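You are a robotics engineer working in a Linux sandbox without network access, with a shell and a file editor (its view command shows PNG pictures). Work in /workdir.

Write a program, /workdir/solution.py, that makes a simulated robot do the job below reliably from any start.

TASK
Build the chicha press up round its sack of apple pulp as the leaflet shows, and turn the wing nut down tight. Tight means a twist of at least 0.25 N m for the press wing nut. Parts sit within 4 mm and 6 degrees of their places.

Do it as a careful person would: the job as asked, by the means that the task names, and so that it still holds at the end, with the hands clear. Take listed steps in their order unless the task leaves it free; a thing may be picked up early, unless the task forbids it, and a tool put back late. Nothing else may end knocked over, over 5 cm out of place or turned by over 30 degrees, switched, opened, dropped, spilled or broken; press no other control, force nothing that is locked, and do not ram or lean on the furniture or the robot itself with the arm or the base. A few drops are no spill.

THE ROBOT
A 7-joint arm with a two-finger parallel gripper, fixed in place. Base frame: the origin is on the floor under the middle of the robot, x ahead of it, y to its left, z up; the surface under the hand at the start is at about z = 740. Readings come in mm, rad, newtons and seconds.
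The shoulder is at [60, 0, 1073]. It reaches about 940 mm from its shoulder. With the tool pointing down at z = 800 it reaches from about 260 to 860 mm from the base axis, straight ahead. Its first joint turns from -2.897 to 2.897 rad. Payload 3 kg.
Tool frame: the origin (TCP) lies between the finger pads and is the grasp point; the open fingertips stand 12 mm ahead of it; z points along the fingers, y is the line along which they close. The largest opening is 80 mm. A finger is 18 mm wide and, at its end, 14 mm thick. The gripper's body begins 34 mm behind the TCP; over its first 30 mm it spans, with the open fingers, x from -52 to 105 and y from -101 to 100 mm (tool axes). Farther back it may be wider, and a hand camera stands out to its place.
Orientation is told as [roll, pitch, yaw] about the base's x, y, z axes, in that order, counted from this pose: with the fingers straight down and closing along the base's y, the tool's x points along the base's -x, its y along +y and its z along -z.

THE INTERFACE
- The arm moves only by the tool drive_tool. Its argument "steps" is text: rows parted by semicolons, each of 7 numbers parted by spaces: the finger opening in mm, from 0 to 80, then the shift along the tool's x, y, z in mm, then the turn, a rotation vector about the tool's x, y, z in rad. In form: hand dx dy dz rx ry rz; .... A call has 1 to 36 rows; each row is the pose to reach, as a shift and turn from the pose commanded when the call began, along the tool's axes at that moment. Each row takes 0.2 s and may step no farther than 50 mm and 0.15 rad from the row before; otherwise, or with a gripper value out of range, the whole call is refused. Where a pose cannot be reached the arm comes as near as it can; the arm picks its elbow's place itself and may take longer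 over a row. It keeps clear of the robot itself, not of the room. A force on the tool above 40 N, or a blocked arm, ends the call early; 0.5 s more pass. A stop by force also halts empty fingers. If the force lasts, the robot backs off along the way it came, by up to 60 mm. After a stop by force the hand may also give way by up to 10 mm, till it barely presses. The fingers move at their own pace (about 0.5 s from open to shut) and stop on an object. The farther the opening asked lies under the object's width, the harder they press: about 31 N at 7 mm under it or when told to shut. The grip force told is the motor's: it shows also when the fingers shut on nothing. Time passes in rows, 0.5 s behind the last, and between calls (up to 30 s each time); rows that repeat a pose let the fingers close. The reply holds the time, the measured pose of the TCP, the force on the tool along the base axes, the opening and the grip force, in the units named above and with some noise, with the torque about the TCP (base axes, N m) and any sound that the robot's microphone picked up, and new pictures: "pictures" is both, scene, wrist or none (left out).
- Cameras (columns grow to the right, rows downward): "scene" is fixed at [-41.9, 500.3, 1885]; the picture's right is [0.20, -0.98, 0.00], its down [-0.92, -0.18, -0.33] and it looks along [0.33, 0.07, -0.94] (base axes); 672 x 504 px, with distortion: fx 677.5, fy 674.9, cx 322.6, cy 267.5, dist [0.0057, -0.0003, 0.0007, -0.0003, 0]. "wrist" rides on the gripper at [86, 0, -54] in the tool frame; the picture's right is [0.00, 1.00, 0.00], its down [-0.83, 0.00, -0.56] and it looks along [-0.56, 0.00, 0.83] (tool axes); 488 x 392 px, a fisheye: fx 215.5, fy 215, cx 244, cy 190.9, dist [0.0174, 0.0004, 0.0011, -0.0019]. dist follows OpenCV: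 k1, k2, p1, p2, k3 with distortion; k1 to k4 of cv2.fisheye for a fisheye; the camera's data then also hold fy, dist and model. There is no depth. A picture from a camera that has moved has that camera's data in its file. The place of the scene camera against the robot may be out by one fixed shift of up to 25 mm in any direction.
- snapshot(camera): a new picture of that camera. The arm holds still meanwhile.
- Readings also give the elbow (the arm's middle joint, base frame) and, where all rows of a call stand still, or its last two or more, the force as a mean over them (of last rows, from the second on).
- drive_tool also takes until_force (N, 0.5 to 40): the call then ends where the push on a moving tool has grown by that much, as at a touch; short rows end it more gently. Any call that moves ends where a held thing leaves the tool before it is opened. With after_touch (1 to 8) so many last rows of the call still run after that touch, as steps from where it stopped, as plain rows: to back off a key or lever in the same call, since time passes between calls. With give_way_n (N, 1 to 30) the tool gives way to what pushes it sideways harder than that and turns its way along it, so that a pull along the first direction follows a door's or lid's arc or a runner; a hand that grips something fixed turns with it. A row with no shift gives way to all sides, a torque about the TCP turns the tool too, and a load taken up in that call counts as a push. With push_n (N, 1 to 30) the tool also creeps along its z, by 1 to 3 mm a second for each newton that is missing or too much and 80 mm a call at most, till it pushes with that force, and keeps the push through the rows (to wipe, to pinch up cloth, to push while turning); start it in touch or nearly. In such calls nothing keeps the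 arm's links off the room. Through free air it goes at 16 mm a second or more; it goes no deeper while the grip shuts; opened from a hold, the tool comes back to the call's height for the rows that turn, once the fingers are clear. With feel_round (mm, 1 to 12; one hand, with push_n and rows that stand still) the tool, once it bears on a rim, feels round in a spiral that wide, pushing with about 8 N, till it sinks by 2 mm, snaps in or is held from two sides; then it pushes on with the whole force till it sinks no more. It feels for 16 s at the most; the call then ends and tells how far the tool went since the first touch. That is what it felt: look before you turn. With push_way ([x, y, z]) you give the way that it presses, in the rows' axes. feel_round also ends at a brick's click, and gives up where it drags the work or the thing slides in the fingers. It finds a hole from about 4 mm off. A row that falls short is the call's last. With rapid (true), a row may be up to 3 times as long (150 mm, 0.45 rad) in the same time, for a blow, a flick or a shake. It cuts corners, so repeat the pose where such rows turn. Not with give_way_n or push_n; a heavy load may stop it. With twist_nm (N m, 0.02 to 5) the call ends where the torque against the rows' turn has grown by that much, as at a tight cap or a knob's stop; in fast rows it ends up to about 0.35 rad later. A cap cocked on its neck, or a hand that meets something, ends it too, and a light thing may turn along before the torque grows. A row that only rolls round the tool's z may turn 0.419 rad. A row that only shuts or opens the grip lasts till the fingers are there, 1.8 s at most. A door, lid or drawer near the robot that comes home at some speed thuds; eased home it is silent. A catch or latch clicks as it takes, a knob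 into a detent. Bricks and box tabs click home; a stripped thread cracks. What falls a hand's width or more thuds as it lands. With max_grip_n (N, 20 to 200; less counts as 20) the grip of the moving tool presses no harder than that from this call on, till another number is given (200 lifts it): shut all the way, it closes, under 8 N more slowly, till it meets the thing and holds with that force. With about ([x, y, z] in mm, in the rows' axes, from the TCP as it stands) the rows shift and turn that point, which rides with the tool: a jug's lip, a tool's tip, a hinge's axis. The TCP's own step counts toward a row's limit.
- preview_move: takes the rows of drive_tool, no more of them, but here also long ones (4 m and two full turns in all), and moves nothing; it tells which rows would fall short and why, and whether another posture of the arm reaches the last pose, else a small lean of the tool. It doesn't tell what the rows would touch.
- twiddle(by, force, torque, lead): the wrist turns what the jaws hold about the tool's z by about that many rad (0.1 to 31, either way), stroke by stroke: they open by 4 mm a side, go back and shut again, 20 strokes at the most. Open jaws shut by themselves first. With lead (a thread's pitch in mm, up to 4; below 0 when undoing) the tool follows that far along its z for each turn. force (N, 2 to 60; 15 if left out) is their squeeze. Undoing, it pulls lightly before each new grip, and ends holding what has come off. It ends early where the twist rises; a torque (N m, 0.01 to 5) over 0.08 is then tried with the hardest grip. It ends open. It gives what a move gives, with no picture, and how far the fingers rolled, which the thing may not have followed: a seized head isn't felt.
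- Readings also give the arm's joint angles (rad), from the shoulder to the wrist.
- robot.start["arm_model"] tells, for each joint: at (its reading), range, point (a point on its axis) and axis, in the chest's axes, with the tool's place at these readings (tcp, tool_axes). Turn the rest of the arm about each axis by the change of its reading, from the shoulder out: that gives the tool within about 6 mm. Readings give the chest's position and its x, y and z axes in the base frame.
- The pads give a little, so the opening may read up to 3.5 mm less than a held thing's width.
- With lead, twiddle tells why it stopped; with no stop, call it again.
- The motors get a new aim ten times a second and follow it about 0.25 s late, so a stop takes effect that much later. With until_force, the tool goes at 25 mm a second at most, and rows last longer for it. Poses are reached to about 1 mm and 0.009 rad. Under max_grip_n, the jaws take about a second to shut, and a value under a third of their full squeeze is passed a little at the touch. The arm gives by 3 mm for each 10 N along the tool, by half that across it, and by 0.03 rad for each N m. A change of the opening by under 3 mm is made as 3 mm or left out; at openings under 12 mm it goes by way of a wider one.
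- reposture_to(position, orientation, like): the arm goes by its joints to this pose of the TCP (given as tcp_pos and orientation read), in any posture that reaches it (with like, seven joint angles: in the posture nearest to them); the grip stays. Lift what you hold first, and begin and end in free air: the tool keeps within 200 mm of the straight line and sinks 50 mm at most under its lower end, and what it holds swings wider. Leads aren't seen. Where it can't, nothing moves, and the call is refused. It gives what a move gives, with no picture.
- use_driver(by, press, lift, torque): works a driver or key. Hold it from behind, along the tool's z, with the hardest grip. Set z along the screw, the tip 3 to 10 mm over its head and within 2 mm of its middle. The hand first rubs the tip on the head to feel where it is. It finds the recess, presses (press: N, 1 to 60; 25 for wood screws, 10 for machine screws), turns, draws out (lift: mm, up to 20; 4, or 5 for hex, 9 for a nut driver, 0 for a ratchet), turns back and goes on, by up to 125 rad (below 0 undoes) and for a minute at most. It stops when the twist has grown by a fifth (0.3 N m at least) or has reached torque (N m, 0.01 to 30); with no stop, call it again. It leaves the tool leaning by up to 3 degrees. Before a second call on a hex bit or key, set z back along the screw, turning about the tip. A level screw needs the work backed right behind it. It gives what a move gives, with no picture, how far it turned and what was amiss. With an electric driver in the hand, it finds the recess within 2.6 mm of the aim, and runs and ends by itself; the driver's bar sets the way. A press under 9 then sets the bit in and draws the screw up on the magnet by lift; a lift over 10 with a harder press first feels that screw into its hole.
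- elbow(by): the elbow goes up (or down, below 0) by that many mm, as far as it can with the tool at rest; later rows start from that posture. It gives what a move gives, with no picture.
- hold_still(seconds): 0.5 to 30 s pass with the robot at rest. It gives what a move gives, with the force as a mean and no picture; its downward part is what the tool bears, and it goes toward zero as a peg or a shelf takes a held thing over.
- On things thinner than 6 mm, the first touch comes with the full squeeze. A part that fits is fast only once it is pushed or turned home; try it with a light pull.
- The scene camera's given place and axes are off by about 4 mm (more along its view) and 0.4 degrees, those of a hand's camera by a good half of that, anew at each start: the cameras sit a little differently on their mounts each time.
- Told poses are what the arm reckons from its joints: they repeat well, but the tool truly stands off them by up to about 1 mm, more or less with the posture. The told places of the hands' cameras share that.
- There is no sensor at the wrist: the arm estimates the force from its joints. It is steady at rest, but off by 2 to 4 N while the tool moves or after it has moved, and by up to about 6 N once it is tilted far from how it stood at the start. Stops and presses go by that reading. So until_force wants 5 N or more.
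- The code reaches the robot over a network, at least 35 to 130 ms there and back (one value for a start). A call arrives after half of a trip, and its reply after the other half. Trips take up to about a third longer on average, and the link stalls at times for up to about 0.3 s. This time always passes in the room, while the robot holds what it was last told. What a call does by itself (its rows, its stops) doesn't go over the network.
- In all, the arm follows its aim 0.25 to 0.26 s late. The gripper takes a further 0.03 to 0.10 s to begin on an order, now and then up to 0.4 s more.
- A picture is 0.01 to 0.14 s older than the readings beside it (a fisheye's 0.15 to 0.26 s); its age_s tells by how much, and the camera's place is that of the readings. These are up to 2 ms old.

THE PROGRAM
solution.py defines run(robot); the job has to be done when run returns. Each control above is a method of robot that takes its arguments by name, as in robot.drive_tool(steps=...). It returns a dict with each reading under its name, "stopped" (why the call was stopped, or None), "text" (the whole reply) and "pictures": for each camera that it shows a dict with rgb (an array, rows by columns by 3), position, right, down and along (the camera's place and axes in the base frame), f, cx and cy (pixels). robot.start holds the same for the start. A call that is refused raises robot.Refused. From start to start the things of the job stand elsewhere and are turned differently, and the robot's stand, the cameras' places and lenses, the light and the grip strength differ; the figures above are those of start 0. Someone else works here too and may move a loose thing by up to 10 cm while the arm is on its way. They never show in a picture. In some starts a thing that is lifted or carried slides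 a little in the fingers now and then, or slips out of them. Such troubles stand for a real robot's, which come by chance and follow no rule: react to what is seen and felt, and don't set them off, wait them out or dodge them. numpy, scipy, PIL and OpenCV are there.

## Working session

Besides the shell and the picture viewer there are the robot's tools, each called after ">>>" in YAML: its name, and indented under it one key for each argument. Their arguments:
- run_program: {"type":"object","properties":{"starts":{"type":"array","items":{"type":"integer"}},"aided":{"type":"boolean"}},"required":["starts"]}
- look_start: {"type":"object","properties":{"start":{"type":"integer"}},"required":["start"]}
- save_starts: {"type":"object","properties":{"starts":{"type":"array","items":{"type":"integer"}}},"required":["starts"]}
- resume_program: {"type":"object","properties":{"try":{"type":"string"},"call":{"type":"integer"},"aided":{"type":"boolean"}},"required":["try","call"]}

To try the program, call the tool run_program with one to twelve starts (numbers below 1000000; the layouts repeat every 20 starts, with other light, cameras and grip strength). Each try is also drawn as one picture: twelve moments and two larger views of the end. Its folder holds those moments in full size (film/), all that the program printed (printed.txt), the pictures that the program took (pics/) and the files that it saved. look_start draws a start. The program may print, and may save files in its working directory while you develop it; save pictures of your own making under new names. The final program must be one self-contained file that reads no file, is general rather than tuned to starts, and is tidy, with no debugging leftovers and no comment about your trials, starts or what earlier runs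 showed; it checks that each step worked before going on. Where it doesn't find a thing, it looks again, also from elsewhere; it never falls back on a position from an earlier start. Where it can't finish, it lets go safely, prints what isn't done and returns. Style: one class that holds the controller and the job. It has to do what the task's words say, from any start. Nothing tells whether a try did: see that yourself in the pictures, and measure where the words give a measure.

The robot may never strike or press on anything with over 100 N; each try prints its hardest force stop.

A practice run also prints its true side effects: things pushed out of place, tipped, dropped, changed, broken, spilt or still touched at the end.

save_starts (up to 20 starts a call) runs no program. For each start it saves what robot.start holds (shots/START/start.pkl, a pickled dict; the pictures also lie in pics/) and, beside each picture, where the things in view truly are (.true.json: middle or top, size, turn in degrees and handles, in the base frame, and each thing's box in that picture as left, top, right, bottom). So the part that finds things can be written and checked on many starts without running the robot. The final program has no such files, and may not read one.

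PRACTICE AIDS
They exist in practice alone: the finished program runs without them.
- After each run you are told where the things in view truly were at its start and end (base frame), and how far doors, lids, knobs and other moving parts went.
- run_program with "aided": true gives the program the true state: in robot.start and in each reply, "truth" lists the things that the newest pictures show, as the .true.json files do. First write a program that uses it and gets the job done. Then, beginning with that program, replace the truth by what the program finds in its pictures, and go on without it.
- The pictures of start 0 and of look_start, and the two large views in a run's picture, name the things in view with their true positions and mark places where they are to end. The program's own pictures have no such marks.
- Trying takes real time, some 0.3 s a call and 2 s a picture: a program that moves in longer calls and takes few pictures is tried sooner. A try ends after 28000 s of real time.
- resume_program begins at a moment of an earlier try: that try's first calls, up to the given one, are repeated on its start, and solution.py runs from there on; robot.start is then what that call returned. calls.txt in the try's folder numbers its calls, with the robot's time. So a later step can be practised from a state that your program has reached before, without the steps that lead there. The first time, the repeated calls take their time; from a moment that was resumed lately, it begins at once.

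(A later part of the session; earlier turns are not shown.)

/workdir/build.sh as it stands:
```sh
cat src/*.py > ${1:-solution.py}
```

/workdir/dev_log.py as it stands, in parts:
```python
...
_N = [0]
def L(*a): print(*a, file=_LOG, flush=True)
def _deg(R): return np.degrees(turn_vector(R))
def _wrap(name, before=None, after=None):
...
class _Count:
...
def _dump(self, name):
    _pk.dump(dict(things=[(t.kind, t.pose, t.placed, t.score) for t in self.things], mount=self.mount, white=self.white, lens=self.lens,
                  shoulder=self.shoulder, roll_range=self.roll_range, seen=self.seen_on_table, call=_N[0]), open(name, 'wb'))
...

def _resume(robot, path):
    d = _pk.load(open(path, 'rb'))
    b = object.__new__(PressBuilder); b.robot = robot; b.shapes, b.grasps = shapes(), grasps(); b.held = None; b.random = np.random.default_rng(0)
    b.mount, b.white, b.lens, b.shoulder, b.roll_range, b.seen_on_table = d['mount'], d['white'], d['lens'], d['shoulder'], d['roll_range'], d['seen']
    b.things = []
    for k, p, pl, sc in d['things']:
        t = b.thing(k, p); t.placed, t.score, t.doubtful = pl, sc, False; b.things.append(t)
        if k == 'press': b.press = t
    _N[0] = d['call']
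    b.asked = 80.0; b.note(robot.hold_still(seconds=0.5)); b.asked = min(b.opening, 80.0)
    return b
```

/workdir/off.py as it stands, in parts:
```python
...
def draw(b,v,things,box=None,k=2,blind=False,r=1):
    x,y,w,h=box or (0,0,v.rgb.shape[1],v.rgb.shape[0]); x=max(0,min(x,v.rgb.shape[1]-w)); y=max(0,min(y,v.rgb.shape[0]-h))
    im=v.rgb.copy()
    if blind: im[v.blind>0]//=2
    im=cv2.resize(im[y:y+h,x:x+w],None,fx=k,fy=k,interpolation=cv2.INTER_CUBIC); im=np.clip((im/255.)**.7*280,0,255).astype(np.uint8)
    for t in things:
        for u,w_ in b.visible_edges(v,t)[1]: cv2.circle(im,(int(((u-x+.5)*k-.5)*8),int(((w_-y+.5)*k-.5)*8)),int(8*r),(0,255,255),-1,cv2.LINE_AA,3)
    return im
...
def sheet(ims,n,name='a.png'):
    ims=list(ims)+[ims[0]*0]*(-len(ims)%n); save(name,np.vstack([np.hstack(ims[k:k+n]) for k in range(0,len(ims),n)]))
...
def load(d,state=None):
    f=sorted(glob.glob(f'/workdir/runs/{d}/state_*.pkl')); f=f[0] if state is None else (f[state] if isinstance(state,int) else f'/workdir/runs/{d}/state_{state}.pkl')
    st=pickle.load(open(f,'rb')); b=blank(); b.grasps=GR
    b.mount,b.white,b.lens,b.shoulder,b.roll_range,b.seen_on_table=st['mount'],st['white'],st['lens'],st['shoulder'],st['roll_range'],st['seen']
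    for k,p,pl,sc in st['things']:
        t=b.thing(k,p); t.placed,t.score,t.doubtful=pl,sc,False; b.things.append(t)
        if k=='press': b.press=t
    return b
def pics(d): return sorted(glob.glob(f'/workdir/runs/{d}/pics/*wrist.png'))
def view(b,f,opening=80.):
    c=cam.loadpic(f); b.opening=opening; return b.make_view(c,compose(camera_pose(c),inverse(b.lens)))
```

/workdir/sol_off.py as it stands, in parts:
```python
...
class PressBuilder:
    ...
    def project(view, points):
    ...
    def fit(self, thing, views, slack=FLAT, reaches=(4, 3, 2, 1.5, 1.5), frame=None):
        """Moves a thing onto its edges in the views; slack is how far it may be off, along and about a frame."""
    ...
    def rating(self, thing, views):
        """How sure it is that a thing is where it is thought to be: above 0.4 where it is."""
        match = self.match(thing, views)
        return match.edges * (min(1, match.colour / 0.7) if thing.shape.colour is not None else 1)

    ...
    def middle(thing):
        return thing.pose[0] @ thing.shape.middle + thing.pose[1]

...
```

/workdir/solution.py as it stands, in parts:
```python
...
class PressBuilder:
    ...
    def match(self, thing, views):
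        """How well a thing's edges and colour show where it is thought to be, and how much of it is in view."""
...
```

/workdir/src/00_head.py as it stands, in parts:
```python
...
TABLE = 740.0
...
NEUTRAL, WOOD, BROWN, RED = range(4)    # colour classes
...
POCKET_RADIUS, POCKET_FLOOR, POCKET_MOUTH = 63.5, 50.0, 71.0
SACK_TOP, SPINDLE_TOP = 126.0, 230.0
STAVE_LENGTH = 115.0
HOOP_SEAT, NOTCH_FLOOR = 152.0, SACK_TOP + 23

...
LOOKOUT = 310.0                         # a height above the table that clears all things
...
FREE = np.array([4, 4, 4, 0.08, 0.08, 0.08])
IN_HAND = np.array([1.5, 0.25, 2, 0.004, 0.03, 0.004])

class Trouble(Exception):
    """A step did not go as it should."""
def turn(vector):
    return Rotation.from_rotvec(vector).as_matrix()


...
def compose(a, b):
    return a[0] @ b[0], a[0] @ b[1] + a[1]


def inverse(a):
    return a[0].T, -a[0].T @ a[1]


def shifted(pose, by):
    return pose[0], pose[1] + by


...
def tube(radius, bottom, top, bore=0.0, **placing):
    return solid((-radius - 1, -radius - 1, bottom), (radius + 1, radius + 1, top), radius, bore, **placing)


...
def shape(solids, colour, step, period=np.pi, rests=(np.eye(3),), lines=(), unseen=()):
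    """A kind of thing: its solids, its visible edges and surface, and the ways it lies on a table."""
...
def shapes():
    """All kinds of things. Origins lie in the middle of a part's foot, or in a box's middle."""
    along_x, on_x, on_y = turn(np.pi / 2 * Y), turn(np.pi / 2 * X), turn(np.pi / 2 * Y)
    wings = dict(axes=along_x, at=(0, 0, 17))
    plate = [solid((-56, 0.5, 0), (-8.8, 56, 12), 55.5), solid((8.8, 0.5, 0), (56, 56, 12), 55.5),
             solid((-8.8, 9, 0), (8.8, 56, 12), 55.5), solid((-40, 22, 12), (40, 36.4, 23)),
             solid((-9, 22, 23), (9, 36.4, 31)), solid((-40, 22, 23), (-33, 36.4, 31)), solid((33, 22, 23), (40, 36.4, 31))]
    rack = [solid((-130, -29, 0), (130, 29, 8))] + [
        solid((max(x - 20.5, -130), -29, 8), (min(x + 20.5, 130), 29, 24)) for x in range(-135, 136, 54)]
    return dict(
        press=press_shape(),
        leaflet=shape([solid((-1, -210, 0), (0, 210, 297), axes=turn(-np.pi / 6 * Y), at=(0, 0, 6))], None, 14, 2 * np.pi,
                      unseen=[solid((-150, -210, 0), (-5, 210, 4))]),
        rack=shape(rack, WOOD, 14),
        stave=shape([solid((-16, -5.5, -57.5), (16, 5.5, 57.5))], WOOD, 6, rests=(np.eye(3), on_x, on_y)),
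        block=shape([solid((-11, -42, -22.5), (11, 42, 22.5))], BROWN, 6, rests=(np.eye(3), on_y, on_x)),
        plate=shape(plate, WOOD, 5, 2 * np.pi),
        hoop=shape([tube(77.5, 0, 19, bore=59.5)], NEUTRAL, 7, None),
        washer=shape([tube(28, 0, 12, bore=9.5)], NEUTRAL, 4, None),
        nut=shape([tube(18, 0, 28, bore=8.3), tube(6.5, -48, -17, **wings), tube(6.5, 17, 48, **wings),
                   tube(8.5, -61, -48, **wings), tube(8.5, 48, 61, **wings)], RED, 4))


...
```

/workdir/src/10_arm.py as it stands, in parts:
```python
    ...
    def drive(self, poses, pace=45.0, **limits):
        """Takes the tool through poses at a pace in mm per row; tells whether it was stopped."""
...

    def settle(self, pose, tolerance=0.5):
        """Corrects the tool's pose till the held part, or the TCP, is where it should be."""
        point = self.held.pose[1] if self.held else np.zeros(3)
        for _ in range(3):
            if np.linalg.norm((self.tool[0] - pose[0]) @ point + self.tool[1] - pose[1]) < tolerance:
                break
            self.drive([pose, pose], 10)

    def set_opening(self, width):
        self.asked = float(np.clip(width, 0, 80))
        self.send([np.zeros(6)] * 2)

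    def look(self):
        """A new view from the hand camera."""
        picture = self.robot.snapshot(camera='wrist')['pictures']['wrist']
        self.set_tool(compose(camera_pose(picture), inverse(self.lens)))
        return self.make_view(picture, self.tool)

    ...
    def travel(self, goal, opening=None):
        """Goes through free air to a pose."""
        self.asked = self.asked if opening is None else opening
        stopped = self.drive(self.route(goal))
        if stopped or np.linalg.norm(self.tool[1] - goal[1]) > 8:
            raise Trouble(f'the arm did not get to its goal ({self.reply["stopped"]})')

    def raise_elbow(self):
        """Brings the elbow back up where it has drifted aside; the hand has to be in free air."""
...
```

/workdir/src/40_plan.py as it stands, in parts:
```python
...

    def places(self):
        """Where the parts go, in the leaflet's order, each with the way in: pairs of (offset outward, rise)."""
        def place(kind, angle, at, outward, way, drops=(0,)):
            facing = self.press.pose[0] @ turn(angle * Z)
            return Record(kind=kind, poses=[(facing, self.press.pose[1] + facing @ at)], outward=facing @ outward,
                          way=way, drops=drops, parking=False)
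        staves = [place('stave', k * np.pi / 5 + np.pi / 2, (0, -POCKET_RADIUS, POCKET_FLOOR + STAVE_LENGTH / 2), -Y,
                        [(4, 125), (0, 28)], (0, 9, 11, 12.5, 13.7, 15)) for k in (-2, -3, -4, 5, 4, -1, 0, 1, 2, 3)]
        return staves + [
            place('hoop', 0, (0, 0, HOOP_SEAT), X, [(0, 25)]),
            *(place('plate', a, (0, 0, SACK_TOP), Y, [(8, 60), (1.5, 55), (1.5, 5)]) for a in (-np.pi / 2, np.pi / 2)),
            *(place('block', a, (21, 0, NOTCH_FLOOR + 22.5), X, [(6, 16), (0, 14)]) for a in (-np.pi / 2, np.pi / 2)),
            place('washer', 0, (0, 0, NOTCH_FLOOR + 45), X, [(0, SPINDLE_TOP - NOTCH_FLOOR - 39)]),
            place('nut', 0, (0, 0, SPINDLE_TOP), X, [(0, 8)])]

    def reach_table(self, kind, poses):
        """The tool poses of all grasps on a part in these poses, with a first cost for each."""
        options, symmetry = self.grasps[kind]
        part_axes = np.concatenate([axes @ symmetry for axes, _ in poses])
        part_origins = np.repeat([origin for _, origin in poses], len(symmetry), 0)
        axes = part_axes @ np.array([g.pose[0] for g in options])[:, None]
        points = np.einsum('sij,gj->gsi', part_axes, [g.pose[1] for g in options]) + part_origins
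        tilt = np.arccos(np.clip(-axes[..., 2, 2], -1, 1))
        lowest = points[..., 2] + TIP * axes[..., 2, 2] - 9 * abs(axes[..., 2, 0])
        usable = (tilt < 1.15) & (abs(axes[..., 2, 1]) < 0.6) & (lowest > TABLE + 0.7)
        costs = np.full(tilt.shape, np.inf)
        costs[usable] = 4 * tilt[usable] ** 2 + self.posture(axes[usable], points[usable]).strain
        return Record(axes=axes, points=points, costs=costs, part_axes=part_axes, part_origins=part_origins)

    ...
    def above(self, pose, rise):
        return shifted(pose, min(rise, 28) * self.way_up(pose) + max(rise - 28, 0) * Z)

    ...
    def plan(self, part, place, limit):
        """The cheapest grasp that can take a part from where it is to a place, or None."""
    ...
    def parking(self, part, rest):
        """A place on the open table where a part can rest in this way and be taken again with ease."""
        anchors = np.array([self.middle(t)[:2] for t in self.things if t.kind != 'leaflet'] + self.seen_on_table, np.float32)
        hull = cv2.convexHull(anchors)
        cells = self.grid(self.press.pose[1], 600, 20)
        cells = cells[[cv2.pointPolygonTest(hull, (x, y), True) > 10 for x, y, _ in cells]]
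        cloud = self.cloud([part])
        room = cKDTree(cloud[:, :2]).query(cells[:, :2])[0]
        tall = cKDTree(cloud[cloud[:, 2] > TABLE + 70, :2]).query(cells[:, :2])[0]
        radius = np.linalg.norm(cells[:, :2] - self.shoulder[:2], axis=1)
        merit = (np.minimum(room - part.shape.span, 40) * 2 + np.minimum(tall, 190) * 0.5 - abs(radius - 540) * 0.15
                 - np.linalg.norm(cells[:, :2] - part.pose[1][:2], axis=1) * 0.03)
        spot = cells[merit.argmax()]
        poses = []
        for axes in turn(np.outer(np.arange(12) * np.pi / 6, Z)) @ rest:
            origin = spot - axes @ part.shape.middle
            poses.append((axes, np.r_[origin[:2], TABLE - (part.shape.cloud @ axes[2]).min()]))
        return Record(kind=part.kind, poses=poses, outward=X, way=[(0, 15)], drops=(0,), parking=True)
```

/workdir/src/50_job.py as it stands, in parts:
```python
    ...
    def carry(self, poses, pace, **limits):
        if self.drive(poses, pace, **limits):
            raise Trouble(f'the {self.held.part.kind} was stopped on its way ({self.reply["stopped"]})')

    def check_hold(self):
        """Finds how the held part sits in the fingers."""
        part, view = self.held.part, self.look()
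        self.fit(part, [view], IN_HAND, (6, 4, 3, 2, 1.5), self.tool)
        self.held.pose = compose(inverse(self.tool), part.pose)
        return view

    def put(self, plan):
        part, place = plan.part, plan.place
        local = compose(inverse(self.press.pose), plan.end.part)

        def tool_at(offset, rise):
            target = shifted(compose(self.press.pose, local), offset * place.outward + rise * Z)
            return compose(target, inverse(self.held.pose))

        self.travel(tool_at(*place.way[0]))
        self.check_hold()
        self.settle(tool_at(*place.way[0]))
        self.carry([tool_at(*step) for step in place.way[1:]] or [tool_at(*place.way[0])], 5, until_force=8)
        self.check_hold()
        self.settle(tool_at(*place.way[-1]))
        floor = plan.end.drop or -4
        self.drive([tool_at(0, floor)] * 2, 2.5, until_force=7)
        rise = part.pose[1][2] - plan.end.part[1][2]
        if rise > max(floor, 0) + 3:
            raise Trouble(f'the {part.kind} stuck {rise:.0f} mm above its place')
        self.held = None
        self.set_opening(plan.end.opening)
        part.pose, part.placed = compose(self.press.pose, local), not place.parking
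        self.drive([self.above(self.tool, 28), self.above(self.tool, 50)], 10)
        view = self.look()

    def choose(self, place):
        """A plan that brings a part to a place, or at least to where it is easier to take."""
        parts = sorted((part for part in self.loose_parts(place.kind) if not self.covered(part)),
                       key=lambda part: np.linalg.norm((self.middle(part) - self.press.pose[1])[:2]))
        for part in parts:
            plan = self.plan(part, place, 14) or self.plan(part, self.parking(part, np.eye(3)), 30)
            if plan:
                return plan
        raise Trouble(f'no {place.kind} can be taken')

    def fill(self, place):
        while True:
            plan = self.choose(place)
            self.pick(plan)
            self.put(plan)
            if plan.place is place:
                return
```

```bash
cd /workdir; grep -v track runs/015_start17/log.txt | cut -c1-170
```

```text
press [580.1 220.3 740. ] -180.0 mount [-1.2  2.4 -6.9] call 14
 inspect [431.9  16.1 755.5] before: missing  | low [('plate', 0.59, array([432.,  16., 756.])), ('plate', 0.56, array([ 381., -256.,  755.]))]
   -> missing  | low [('plate', 0.56, array([ 381., -256.,  755.]))] call 42
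 inspect [ 380.7 -256.2  755.5] before: missing  | low [('plate', 0.56, array([ 381., -256.,  755.]))]
   -> missing  | low [] call 50
scanned, missing  | low [] call 50 cpu 32
PICK stave [475.2 328.6 797.5]  cost 0.6 w32 open 45 tilt 8/8 drop 0 call 50 t 125.6 cpu 34
   hold [ 0.5  0.2 -1.3] [-0.1 -1.   0. ] rate 0.82 call 62  true [('stave', array([ 0.9,  0.1, -0.7]), -74.0, 0)]
   held at 31.3 joints [ 1.   0.2 -0.3  2.2  0.2  0.9 -2.9]
   hold [-0.2 -0.   0.1] [-0.  0. -0.] rate 0.86 call 66  true [('stave', array([ 0.1,  0.1, -1.1]), 18.0, 1)]
   hold [ 0.2  0.  -0.2] [ 0.   0.2 -0. ] rate 0.75 call 71  true [('stave', array([-0.3,  0.1, -1.3]), 18.0, 1)]
     call 73 drive_tool stopped in row 13: the force on the tool changed by as much as was ask [] F [0.8, 0.0, 2.6]
   open 37 at [560.7 279.  898.7] F [0.8, 0.0, 2.6] call 73
   put done call 76  true [('stave', array([ 0.6,  0.3, -0.5]), 19.0, 0)]
PICK stave [453.1 132.4 797.5]  cost 3.8 w32 open 45 tilt 15/15 drop 15 call 77 t 181.8 cpu 42
   hold [0.8 0.1 0.4] [-0.1 -0.5 -0. ] rate 0.78 call 89  true [('stave', array([-1.1,  0.5,  0.1]), -133.0, 0)]
   held at 31.0 joints [ 1.2 -0.2 -1.   2.6  0.1  0.8  0.9]
   hold [ 0.   0.1 -0. ] [-0.   0.2  0. ] rate 0.75 call 92  true [('stave', array([-0.5, -1.6,  0.6]), -18.0, 1)]
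   hold [-0.  0.  0.] [0.  0.4 0. ] rate 0.53 call 97  true [('stave', array([ 0.1, -1. ,  0.4]), -18.0, 0)]
   open 37 at [600.6 282.6 919.7] F [0.8, 0.9, 1.0] call 98
   put done call 101  true [('stave', array([ 0.3,  0.3, -0.5]), -18.0, 0)]
PICK stave [733.1 256.  797.5]  cost 3.2 w32 open 45 tilt 8/8 drop 15 call 103 t 228.1 cpu 49
   hold [-0.4 -0.  -1.7] [ 0.1 -1.2 -0. ] rate 0.76 call 115  true [('stave', array([ 0.3, -1.6, -1.6]), -11.0, 0)]
   held at 31.3 joints [ 0.3  0.6  0.1  1.5  0.1  0.9 -1.1]
   hold [ 0.1  0.  -0. ] [ 0.1 -0.1 -0. ] rate 0.73 call 118  true [('stave', array([ 0.6,  0.8, -1. ]), 128.0, 1)]
   hold [ 0.6  0.  -0.2] [ 0.1 -0.1 -0. ] rate 0.76 call 121  true [('stave', array([ 0.1, -0.3, -1.8]), 127.0, 1)]
   open 37 at [630.7 257.6 917.9] F [0.6, -1.2, 0.9] call 125
   put done call 128  true [('stave', array([-0.4, -0.6, -0.5]), 126.0, 0)]
PICK stave [422.2 244.5 797.5]  cost 3.8 w32 open 45 tilt 15/15 drop 15 call 129 t 272.8 cpu 56
   hold [-0.2  0.3  0.1] [-0.2 -0.9 -0.1] rate 0.81 call 139  true [('stave', array([-0. , -1. ,  0.5]), -12.0, 1)]
   held at 31.2 joints [ 0.2 -0.   0.4  2.4 -0.2  0.9 -0.6]
   hold [ 0.2  0.  -0. ] [-0.1 -0.  -0. ] rate 0.75 call 141  true [('stave', array([-1.5, -0.3, -0.6]), -90.0, 1)]
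   hold [-0.  0.  0.] [-0.   0.2  0. ] rate 0.61 call 145  true [('stave', array([-1.4, -0. , -0.3]), -90.0, 1)]
   open 37 at [645.  220.5 920.5] F [1.8, -0.3, 1.4] call 148
   put done call 151  true [('stave', array([ 0.4, -0.3, -0.5]), -90.0, 0)]
PICK stave [719.2 323.1 797.5]  cost 3.2 w32 open 45 tilt 8/8 drop 15 call 152 t 317.6 cpu 64
   hold [ 0.6  0.1 -0.9] [-0.  -0.6  0. ] rate 0.73 call 163  true [('stave', array([ 1.1,  0.1, -1.2]), 76.0, 1)]
   held at 31.0 joints [ 0.   0.9  0.6  1.2 -0.4  1.3 -2.3]
   hold [ 0.3  0.  -0.1] [ 0.  -0.2 -0. ] rate 0.76 call 165  true [('stave', array([ 0.5, -0.6, -0.8]), 54.0, 1)]
   hold [ 0.4  0.  -0.4] [ 0.  0. -0.] rate 0.74 call 167  true [('stave', array([-0. , -0.8, -0.9]), 54.0, 1)]
   open 37 at [630.3 183.6 919.1] F [-1.2, 1.3, 1.0] call 171
   put done call 174  true [('stave', array([-0.4, -0.9, -0.5]), 54.0, 0)]
PICK stave [713.2 432.9 797.5]  cost 3.6 w32 open 45 tilt 8/8 drop 15 call 175 t 360.2 cpu 72
   hold [-0.5  0.2 -1.1] [-0.2 -0.9  0. ] rate 0.81 call 188  true [('stave', array([-0.9,  0.4, -1.2]), -137.0, 1)]
   held at 31.2 joints [ 0.5  0.9  0.1  1.  -0.3  1.2  1.5]
   hold [ 0.4  0.  -0.2] [-0.  -0.3  0. ] rate 0.82 call 190  true [('stave', array([-1.4,  0.2, -1.2]), -127.0, 1)]
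   hold [ 0.6  0.1 -0.6] [-0.   0.1  0. ] rate 0.75 call 195  true [('stave', array([-0.5, -0.4, -1.3]), -128.0, 1)]
   open 37 at [528.9 257.4 918.4] F [1.6, -0.6, -0.2] call 196
   put done call 199  true [('stave', array([ 0.3,  0.4, -0.5]), -127.0, 0)]
PICK stave [371.2 480.8 797.5]  cost 3.2 w32 open 45 tilt 8/8 drop 15 call 200 t 407.2 cpu 78
   hold [ 0.2  0.1 -1.1] [ 0.1 -0.8 -0. ] rate 0.80 call 211  true [('stave', array([-0.9,  0.2, -1.3]), 67.0, 1)]
   held at 31.0 joints [ 0.7  0.3  0.4  2.1 -0.3  0.8  1.7]
   hold [ 0.4  0.  -0.2] [ 0.1 -0.2 -0. ] rate 0.82 call 213  true [('stave', array([-0.4, -0.2, -0.8]), 90.0, 1)]
   hold [ 0.5  0.  -0.3] [ 0.   0.2 -0. ] rate 0.79 call 216  true [('stave', array([ 0.3, -0. , -1.4]), 90.0, 1)]
   open 37 at [517.1 220.7 918.3] F [0.8, 0.1, -0.1] call 220
   put done call 223  true [('stave', array([ 0.4, -0.3, -0.5]), 90.0, 0)]
PICK stave [708.3 531.9 797.5]  cost 8.4 w32 open 45 tilt 15/15 drop 14 call 224 t 446.2 cpu 82
   hold [ 0.1 -0.  -1.2] [ 0.3 -0.3 -0.1] rate 0.82 call 236  true [('stave', array([-0.4, -1.5, -1.2]), -32.0, 1)]
   held at 31.0 joints [ 0.5  1.   0.2  0.9 -0.1  1.  -0.3]
   hold [0.3 0.1 0.2] [ 0.2 -0.2 -0. ] rate 0.88 call 238  true [('stave', array([ 0. , -0.9, -0.8]), -54.0, 1)]
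   hold [ 0.   0.1 -0.2] [-0.   0.1 -0. ] rate 0.80 call 243  true [('stave', array([-0.7, -1.4, -0.5]), -54.0, 1)]
   open 37 at [527.8 182.  920.6] F [0.5, 0.5, 2.0] call 245
   put done call 248  true [('stave', array([ 0.3,  0.1, -0.5]), -54.0, 0)]
PICK stave [614.4 589.3 797.5]  cost 3.7 w32 open 45 tilt 15/15 drop 15 call 249 t 486.5 cpu 87
   hold [0.7 0.2 0.3] [-0.3 -1.1  0.1] rate 0.69 call 261  true [('stave', array([-0.5, -0.7,  0.8]), 133.0, 1)]
   held at 31.6 joints [ 0.7  0.9  0.2  1.2 -0.3  0.8  0.3]
   hold [ 0.3 -0.  -0.1] [-0.1 -0.5 -0. ] rate 0.77 call 263  true [('stave', array([-0.8, -1.9,  1.5]), 165.0, 1)]
   hold [ 0.2 -0.  -0.3] [-0.1  0.  -0. ] rate 0.72 call 268  true [('stave', array([-0.1, -0.8,  1.1]), 165.0, 2)]
   open 37 at [560.7 159.7 920.1] F [1.0, -0.1, 0.6] call 271
   put done call 274  true [('stave', array([ 0.5,  0.1, -0.5]), 162.0, 0)]
PICK stave [670.5 595.  797.5]  cost 5.5 w32 open 45 tilt 30/30 drop 15 call 275 t 529.4 cpu 91
   hold [-0.6  0.  -1.2] [ 0. -1. -0.] rate 0.89 call 284  true [('stave', array([-0.1, -0. , -1.4]), 113.0, 0)]
   held at 31.6 joints [ 0.8  0.9  0.   1.1 -0.4  0.6  0.7]
   hold [ 0.1  0.  -0.5] [ 0. -0. -0.] rate 0.85 call 286  true [('stave', array([ 0.2, -0.6, -2.2]), -159.0, 1)]
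   hold [-0.1  0.1 -0.3] [ 0.   0.3 -0. ] rate 0.73 call 291  true [('stave', array([-0.1, -0.1, -2.4]), -159.0, 1)]
   open 37 at [601.3 157.1 919.5] F [-0.2, -0.7, 5.1] call 294
   put done call 297  true [('stave', array([-0.7,  0.1, -0.5]), -162.0, 0)]
PICK hoop [ 682.7 -218.1  749.5]  cost 6.1 w18 open 31 tilt 40/40 drop 0 call 298 t 569.0 cpu 96
   hold [0.4 0.  0. ] [ 0.1 -4.2  0.1] rate 0.31 call 310  true [(' hoop', array([ 3.6,  2.4, -0.5]), 25.0, 0)]
   held at 17.1 joints [-0.2  0.8  0.1  1.5 -0.5  1.4 -0.5]
   hold [-0.2 -0.1  0.1] [ 0.  -0.8  0. ] rate 0.38 call 312  true [(' hoop', array([ 4.1,  1.7, -0.3]), 4.0, 4)]
   hold [-0.3 -0.  -0.2] [0. 0. 0.] rate 0.40 call 317  true [(' hoop', array([ 4.5,  1. , -0.3]), 4.0, 5)]
     call 321 drive_tool stopped in row 11: the force on the tool changed by as much as was ask [] F [-0.9, -1.6, -2.6]
  !! put the hoop stuck 5 mm above its place | call 321
Traceback (most recent call last):
  File "solution.py", line 1298, in run
    b.fill(place)
    ~~~~~~^^^^^^^
  File "solution.py", line 1227, in fill
    self.put(plan)
    ~~~~~~~~^^^^^^
  File "solution.py", line 1242, in g
    try: r = f(self, *a, **k)
             ~^^^^^^^^^^^^^^^
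  File "solution.py", line 1206, in put
    raise Trouble(f'the {part.kind} stuck {rise:.0f} mm above its place')
<run_path>.Trouble: the hoop stuck 5 mm above its place
```

```bash
cd /workdir && ls runs/015_start17/*.pkl | tail -2; tail -26 runs/015_start17/calls.txt | tr '\n' ';'; python - <<'E'
from off import *
ims=[cv2.imread(f)[:,:,::-1] for f in pics('015_start17')[-6:]]
ims=[np.clip((i/255.)**.6*280,0,255).astype(np.uint8) for i in ims]
sheet(ims,3)
E
```

```text
runs/015_start17/state_0275.pkl
runs/015_start17/state_0298.pkl
296 567.0 s drive_tool;297 567.0 s snapshot;298 569.0 s drive_tool;299 580.6 s drive_tool;300 580.6 s snapshot;301 583.6 s drive_tool;302 583.7 s snapshot;303 585.7 s drive_tool;304 586.7 s drive_tool;305 587.7 s drive_tool;306 588.6 s drive_tool;307 589.8 s drive_tool;308 591.2 s drive_tool;309 592.3 s drive_tool;310 592.4 s snapshot;311 597.7 s drive_tool;312 597.8 s snapshot;313 598.8 s drive_tool;314 599.8 s drive_tool;315 600.7 s drive_tool;316 601.5 s drive_tool;317 601.6 s snapshot;318 602.6 s drive_tool;319 603.6 s drive_tool;320 604.6 s drive_tool;321 607.2 s drive_tool;
```

View /workdir/v/a.png

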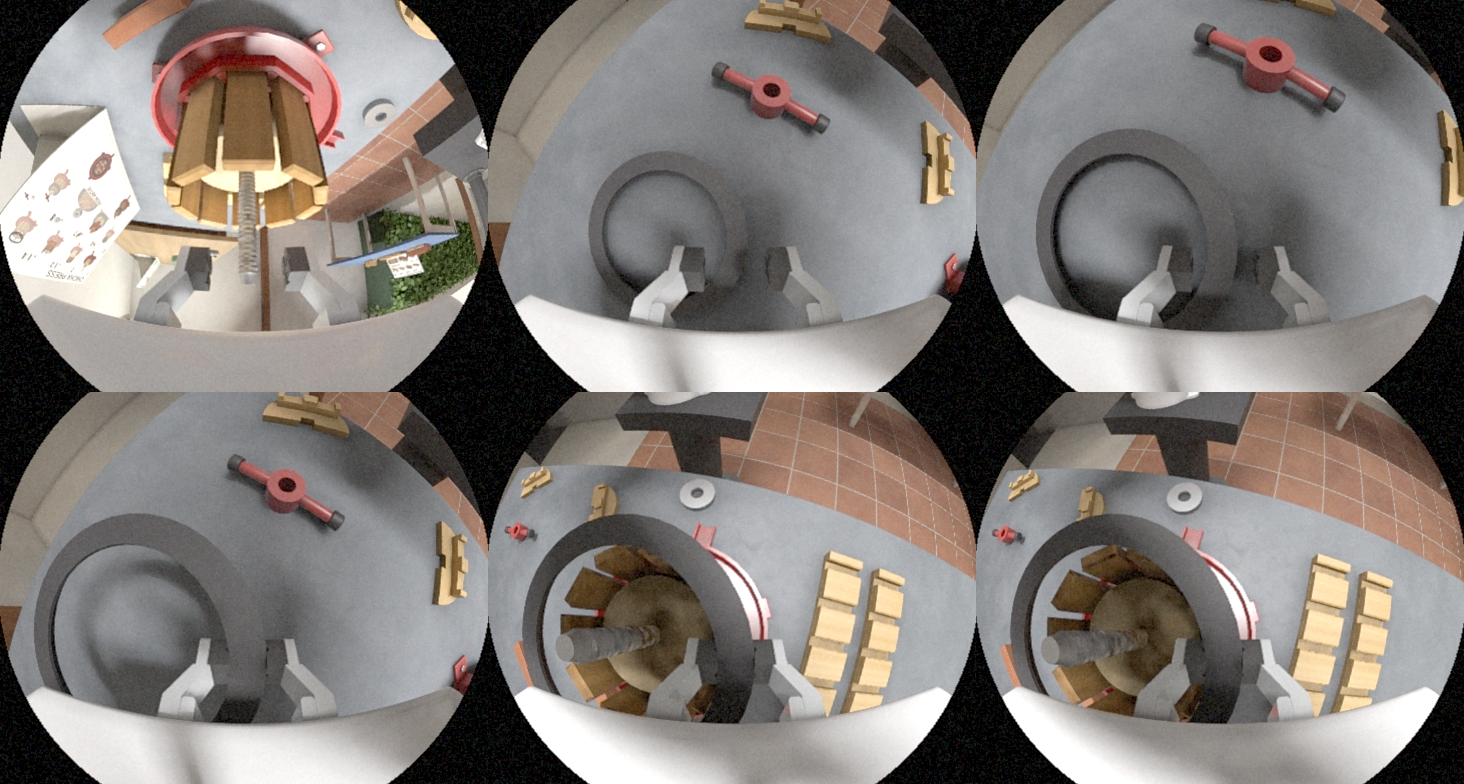

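View /workdir/runs/015_start17/film.png

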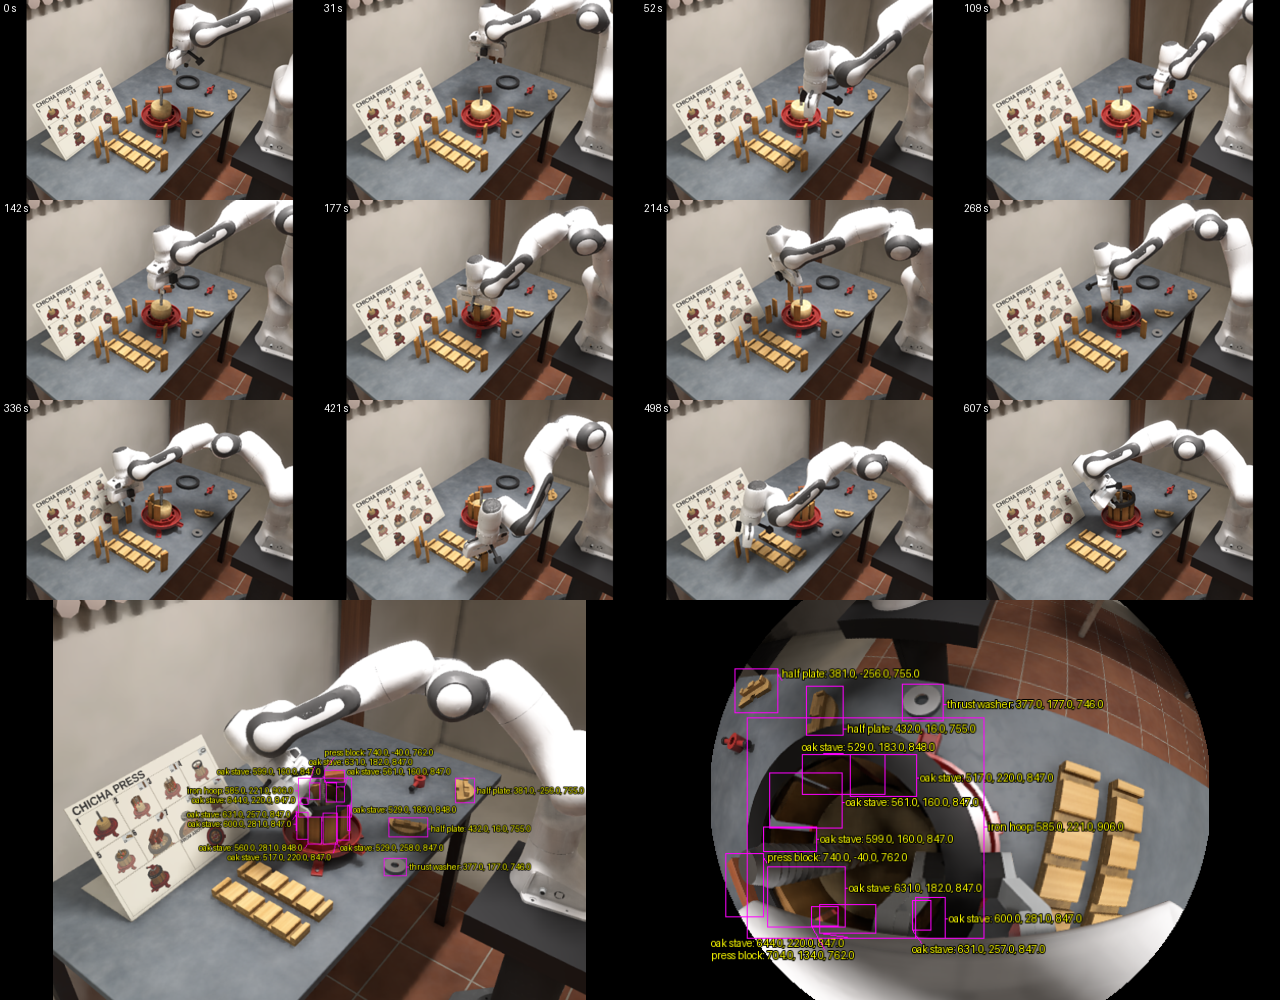

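```bash
cd /workdir && export OMP_NUM_THREADS=1 OPENBLAS_NUM_THREADS=1 && cat > t15.py <<'E'
from off import *
b=load('015_start17',-1); t=[t for t in b.things if t.kind=='hoop'][0]
F=pics('015_start17'); V=[view(b,f,31.) for f in F[-5:-3]]+[v for v in (view(b,f) for f in pics('006_start17')) if np.linalg.norm(v.position-b.middle(t))<200]
print(len(V)); 
t.shape=shape([tube(77.5,16,19,bore=59.5),tube(77.5,0,16,bore=73)],NEUTRAL,7,None); b.fit(t,V[:2]); print(t.pose[1],b.rating(t,V[:2]))
def z(v,t):
    u=b.project(v,b.middle(t)).astype(int); return draw(b,v,[t],(u[0]-125,u[1]-110,250,220),3,r=.8)
ims=[z(v,t) for v in V[1:4]]
tool=lambda v: v.tool
H=[view(b,f,17.) for f in F[-3:]]
hold=compose(inverse(H[0].tool),shifted(t.pose,80*Z))
for v in H:
    t.pose=compose(v.tool,hold); b.fit(t,[v],np.array([1.5,.5,2,.06,.06,.06]),(14,10,7,5,3,2,1.5),v.tool); hold=compose(inverse(v.tool),t.pose); print(b.middle(t),np.degrees(np.arccos(t.pose[0][2,2])),b.rating(t,[v])); ims.append(z(v,t))
sheet(ims,3)
E
python t15.py; grep "hold.*hoop" runs/015_start17/log.txt
```

```text
4
[ 683.55 -217.04  740.  ] 0.7171466514225022
[ 688.19 -214.26  829.64] 0.9627032087346002 0.8809008174539258
[587.33 221.49 927.07] 3.2683732441406077 0.8840291587049318
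[585.5  220.97 925.74] 4.411003276782737 0.8765458149938454
   hold [0.4 0.  0. ] [ 0.1 -4.2  0.1] rate 0.31 call 310  true [(' hoop', array([ 3.6,  2.4, -0.5]), 25.0, 0)]
   hold [-0.2 -0.1  0.1] [ 0.  -0.8  0. ] rate 0.38 call 312  true [(' hoop', array([ 4.1,  1.7, -0.3]), 4.0, 4)]
   hold [-0.3 -0.  -0.2] [0. 0. 0.] rate 0.40 call 317  true [(' hoop', array([ 4.5,  1. , -0.3]), 4.0, 5)]
```

View /workdir/v/a.png

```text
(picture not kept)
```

```bash
cd /workdir && python - <<'E'
p='src/00_head.py'; s=open(p).read()
s=s.replace("hoop=shape([tube(77.5, 0, 19, bore=59.5)], NEUTRAL, 7, None)","hoop=shape([tube(77.5, 16, 19, bore=59.5), tube(77.5, 0, 16, bore=73)], NEUTRAL, 7, None)")
s=s.replace("HOOP_SEAT, NOTCH_FLOOR = 152.0,","HOOP_SEAT, NOTCH_FLOOR = 149.0,")
s=s.replace("IN_HAND = np.array([1.5, 0.25, 2, 0.004, 0.03, 0.004])","IN_HAND = np.array([1.5, 0.3, 1.5, 0.02, 0.04, 0.02])")
open(p,'w').write(s)
p='src/40_plan.py'; s=open(p).read()
a=s.index('    def places(self):'); b=s.index('    def reach_table')
s=s[:a]+'''    def places(self):
        """Where the parts go, in the leaflet's order.

        The way in is a list of (offset outward, rise). A part finds its seat alone from the
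        height of its leeway; drops are the heights from which it may be let go by design.
        """
        def place(kind, angle, at, outward, way, leeway, drops=(0,)):
            facing = self.press.pose[0] @ turn(angle * Z)
            return Record(kind=kind, poses=[(facing, self.press.pose[1] + facing @ at)], outward=facing @ outward,
                          way=way, leeway=leeway, drops=drops, parking=False)
        halves = -np.pi / 2, np.pi / 2
        return [
            *(place('stave', k * np.pi / 5 + np.pi / 2, (0, -POCKET_RADIUS, POCKET_FLOOR + STAVE_LENGTH / 2), -Y,
                    [(4, 125), (0, 28)], 17.5, (0, 9, 11, 12.5, 13.7, 15)) for k in (-2, -3, -4, 5, 4, -1, 0, 1, 2, 3)),
            place('hoop', 0, (0, 0, HOOP_SEAT), X, [(0, 25)], 11, (0, 3, 6, 8)),
            *(place('plate', a, (0, 0, SACK_TOP), Y, [(8, 60), (1, 52)], 6) for a in halves),
            *(place('block', a, (21, 0, NOTCH_FLOOR + 22.5), X, [(6, 20), (0, 15)], 3.5) for a in halves),
            place('washer', 0, (0, 0, NOTCH_FLOOR + 45), X, [(0, SPINDLE_TOP - NOTCH_FLOOR - 38)], 20),
            place('nut', 0, (0, 0, SPINDLE_TOP), X, [(0, 8)], 3)]

'''+s[b:]
s=s.replace("way=[(0, 15)], drops=(0,), parking=True)","way=[(0, 15)], leeway=4, drops=(0,), parking=True)")
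open(p,'w').write(s)
p='src/10_arm.py'; s=open(p).read()
s=s.replace('''    def settle(self, pose, tolerance=0.5):
        """Corrects the tool's pose till the held part, or the TCP, is where it should be."""
        point = self.held.pose[1] if self.held else np.zeros(3)
        for _ in range(3):
            if np.linalg.norm((self.tool[0] - pose[0]) @ point + self.tool[1] - pose[1]) < tolerance:
                break
            self.drive([pose, pose], 10)
''','''    def settle(self, pose, tolerance=0.6):
        """Corrects the tool's pose till the foot of the held part, or the TCP, is where it should be."""
        point = np.zeros(3)
        if self.held:
            cloud = self.held.part.shape.cloud @ self.held.pose[0].T + self.held.pose[1]
            heights = cloud @ pose[0][2]
            point = cloud[heights < heights.min() + 3].mean(0)
        for _ in range(2):
            error = (self.tool[0] - pose[0]) @ point + self.tool[1] - pose[1]
            if np.linalg.norm(error * (1, 1, 0.5)) < tolerance:
                break
            self.drive([pose, pose], 10)
''')
open(p,'w').write(s)
p='src/50_job.py'; s=open(p).read()
a=s.index('    def check_hold(self):'); b=s.index('    def choose(self')
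s=s[:a]+'''    def check_hold(self):
        """Finds how the held part sits in the fingers."""
        part, view = self.held.part, self.look()
        before, tries = part.pose, []
        for reaches in ((4, 3, 2, 1.5), (14, 10, 7, 5, 3, 2, 1.5)):
            part.pose = before
            self.fit(part, [view], IN_HAND, reaches, self.tool)
            tries.append((self.match(part, [view]).edges - 0.03 * len(tries), part.pose))
        part.pose = max(tries, key=lambda entry: entry[0])[1]
        self.held.pose = compose(inverse(self.tool), part.pose)
        return view

    def tool_for(self, plan, offset, rise, aside=0):
        """The tool's pose that has the held part so far out from its place, and so far above it."""
        target = shifted(plan.end.part, offset * plan.place.outward + rise * Z + aside)
        return compose(target, inverse(self.held.pose))

    def insert(self, plan):
        """Brings the held part down into its place, feeling round for the way in where it sticks."""
        part, place = plan.part, plan.place
        self.travel(self.tool_for(plan, *place.way[0]))
        self.check_hold()
        self.carry([self.tool_for(plan, *step) for step in place.way + place.way[-1:]], 5, until_force=8)
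        if len(place.way) > 1:
            self.check_hold()
        offset, start = place.way[-1]
        for aside in [0, *(turn(k * 2.4 * Z) @ place.outward * (1.2 + 0.25 * k) for k in range(8))]:
            self.settle(self.tool_for(plan, offset, start, aside))
            self.drive([self.tool_for(plan, offset, plan.end.drop or -4, aside)] * 2, 2.5, until_force=7)
            rise = part.pose[1][2] - plan.end.part[1][2]
            if rise < place.leeway:
                return
            start = rise + 3
            self.drive([shifted(self.tool, 3 * Z)])
        raise Trouble(f'the {part.kind} sticks {rise:.0f} mm above its place')

    def put(self, plan):
        part, place = plan.part, plan.place
        self.insert(plan)
        self.held = None
        self.set_opening(plan.end.opening)
        part.pose, part.placed = plan.end.part, not place.parking
        self.drive([self.above(self.tool, 28), self.above(self.tool, 50)], 10)
        view = self.look()

'''+s[b:]
open(p,'w').write(s)
p='dev_log.py'; s=open(p).read()
s=s.replace("def _resume(","""_wrap('settle', lambda s, p, *a: (_N[0], s.tool[1] - p[1]), lambda s, st, r, p, *a: L('   settle', _N[0] - st[0], st[1], s.tool[1] - p[1], _deg(s.tool[0] @ p[0].T)))
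def _resume(""")
open(p,'w').write(s)
E
cat > dev_b.py <<'E'

def run(robot):
    try:
        b=_resume(_Count(robot),'/workdir/runs/015_start17/state_0298.pkl')
        for place in b.places()[10:16]:
            b.fill(place)
            b.travel(shifted(b.tool,(TABLE+LOOKOUT-b.tool[1][2])*Z)); b.raise_elbow()
        _dump(b,'state_%04d.pkl'%_N[0])
    except Exception:
        L(_tb.format_exc())
E
bash build.sh && cat dev_log.py dev_b.py >> solution.py
```

```text
(no output)
```

>>> resume_program:
  try: "015_start17"
  call: 298
  aided: true

```text
start 17: the program ran to its end; ended at 681 s after 52 calls; force stops 0; side effects: none; picture: runs/016_start17/film.png
truly, at the start (base frame, mm): oak stave middle [614.0, 589.0, 797.0], turned 133.0 degrees; oak stave middle [713.0, 433.0, 797.0], turned -136.0 degrees; oak stave middle [453.0, 132.0, 797.0], turned -133.0 degrees; oak stave middle [422.0, 244.0, 797.0], turned -12.0 degrees; oak stave middle [670.0, 595.0, 797.0], turned 113.0 degrees; oak stave middle [719.0, 323.0, 797.0], turned 76.0 degrees; oak stave middle [475.0, 328.0, 797.0], turned -74.0 degrees; oak stave middle [708.0, 532.0, 797.0], turned -31.0 degrees; oak stave middle [371.0, 480.0, 797.0], turned 67.0 degrees; oak stave middle [733.0, 256.0, 797.0], turned -11.0 degrees; iron hoop middle [682.0, -218.0, 749.0], turned 20.0 degrees; half plate middle [432.0, 16.0, 755.0], turned 21.0 degrees; press block middle [704.0, 134.0, 762.0], turned 127.0 degrees; half plate middle [381.0, -256.0, 755.0], turned 118.0 degrees; press block middle [740.0, -40.0, 762.0], turned -40.0 degrees; thrust washer middle [377.0, 177.0, 746.0], turned -37.0 degrees
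truly, at the end (base frame, mm): oak stave middle [561.0, 160.0, 847.0], turned 162.0 degrees; oak stave middle [529.0, 258.0, 847.0], turned -127.0 degrees; oak stave middle [600.0, 281.0, 847.0], turned -18.0 degrees; oak stave middle [644.0, 220.0, 847.0], turned -90.0 degrees; oak stave middle [599.0, 160.0, 847.0], turned -162.0 degrees; oak stave middle [631.0, 182.0, 847.0], turned 54.0 degrees; oak stave middle [561.0, 280.0, 848.0], turned 18.0 degrees; oak stave middle [529.0, 183.0, 847.0], turned -54.0 degrees; oak stave middle [517.0, 220.0, 847.0], turned 90.0 degrees; oak stave middle [631.0, 257.0, 847.0], turned 126.0 degrees; iron hoop middle [580.0, 220.0, 899.0], turned 3.0 degrees; half plate middle [552.0, 220.0, 881.0], turned 90.0 degrees; press block middle [704.0, 134.0, 762.0], turned 127.0 degrees; half plate middle [382.0, -342.0, 755.0], turned 122.0 degrees; press block middle [740.0, -40.0, 762.0], turned -40.0 degrees; thrust washer middle [377.0, 177.0, 746.0], turned -37.0 degrees
```

```bash
cd /workdir; ls runs | tail -2; grep -v track runs/016_start17*/log.txt | cut -c1-170
```

```text
015_start17
016_start17
PICK hoop [ 682.7 -218.1  749.5]  cost 5.9 w18 open 31 tilt 40/40 drop 0 call 299 t 570.7 cpu 19
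   settle 1 [-0.8  0.2 -0.1] [ 0.2  0.1 -0.2] [ 0.2  0.1 -0. ]
   hold [-3.2 -0.1 -1.3] [ 2.  -0.9 -1.3] rate 0.85 call 309  true [(' hoop', array([-1. , -0.5, -0.1]), 26.0, 0)]
   held at 16.6 joints [-0.2  0.8  0.1  1.5 -0.5  1.4 -0.5]
   hold [ 0.   0.1 -0.3] [-0.   0.4 -0.2] rate 0.85 call 311  true [(' hoop', array([-0.8,  0.5,  0.1]), 3.0, 1)]
   settle 0 [-0.2 -0.2 -0.5] [-0.2 -0.2 -0.5] [0.2 0.1 0.4]
     call 313 drive_tool stopped in row 7: the force on the tool changed by as much as was aske [] F [0.3, -2.0, -1.7]
   settle 2 [ 0.7  0.4 -0.1] [-0.3 -0.2 -0.5] [0.  0.1 0.3]
     call 317 drive_tool stopped in row 4: the force on the tool changed by as much as was aske [] F [1.1, -0.9, -1.7]
   settle 2 [-2.4  1.3 -0.3] [ 0.3 -0.2 -0.1] [ 0.2 -0.1 -0.1]
     call 321 drive_tool stopped in row 6: the force on the tool changed by as much as was aske [] F [0.0, -1.2, -2.7]
   open 23 at [566.1 286.6 914.1] F [0.0, -1.2, -2.7] call 321
   put done call 324  true [(' hoop', array([-0.1, -0.3,  0.5]), 3.0, 0)]
PICK plate [431.9  16.3 755.5]  cost 8.8 w18 open 31 tilt 8/8 drop 0 call 325 t 627.3 cpu 21
   settle 0 [-0.1 -0.2 -0. ] [-0.1 -0.2 -0. ] [ 0.2 -0.2  0.1]
   hold [ 0.4  0.1 -0.7] [-0.4  0.8  0.2] rate 0.73 call 334  true [('plate', array([ 0.2, -1.9, -1.2]), 21.0, 0)]
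   held at 17.2 joints [-0.2 -0.1  0.2  2.8 -0.4  0.3 -1.5]
   hold [-0.2  0.   0.2] [ 0.   0.5 -0.1] rate 0.77 call 336  true [('plate', array([ 1. ,  0. , -0.7]), 90.0, 1)]
   hold [ 0.2  0.1 -0.3] [0. 0. 0.] rate 0.78 call 338  true [('plate', array([ 0.6, -0.3, -1.1]), 90.0, 1)]
   settle 0 [0.2 0.2 0.6] [0.2 0.2 0.6] [-0.2 -0.2  0.1]
     call 339 drive_tool stopped in row 24: the force on the tool changed by as much as was ask [] F [-0.3, -1.2, -0.1]
   open 23 at [548.2 220.5 902.1] F [-0.3, -1.2, -0.1] call 339
   put done call 342  true [('plate', array([-0.1, -0.2, -0.5]), 90.0, 0)]
PICK plate [ 381.1 -256.3  755.5]  cost 8.3 w18 open 31 tilt 8/8 drop 0 call 343 t 661.8 cpu 23
  !! pick the plate is not where it was | call 350
Traceback (most recent call last):
  File "solution.py", line 1321, in run
    b.fill(place)
    ~~~~~~^^^^^^^
  File "solution.py", line 1249, in fill
    self.pick(plan)
    ~~~~~~~~~^^^^^^
  File "solution.py", line 1265, in g
    try: r = f(self, *a, **k)
             ~^^^^^^^^^^^^^^^
  File "solution.py", line 1174, in pick
  File "solution.py", line 1265, in g
    try: r = f(self, *a, **k)
             ~^^^^^^^^^^^^^^^
<run_path>.Trouble: the plate is not where it was
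```

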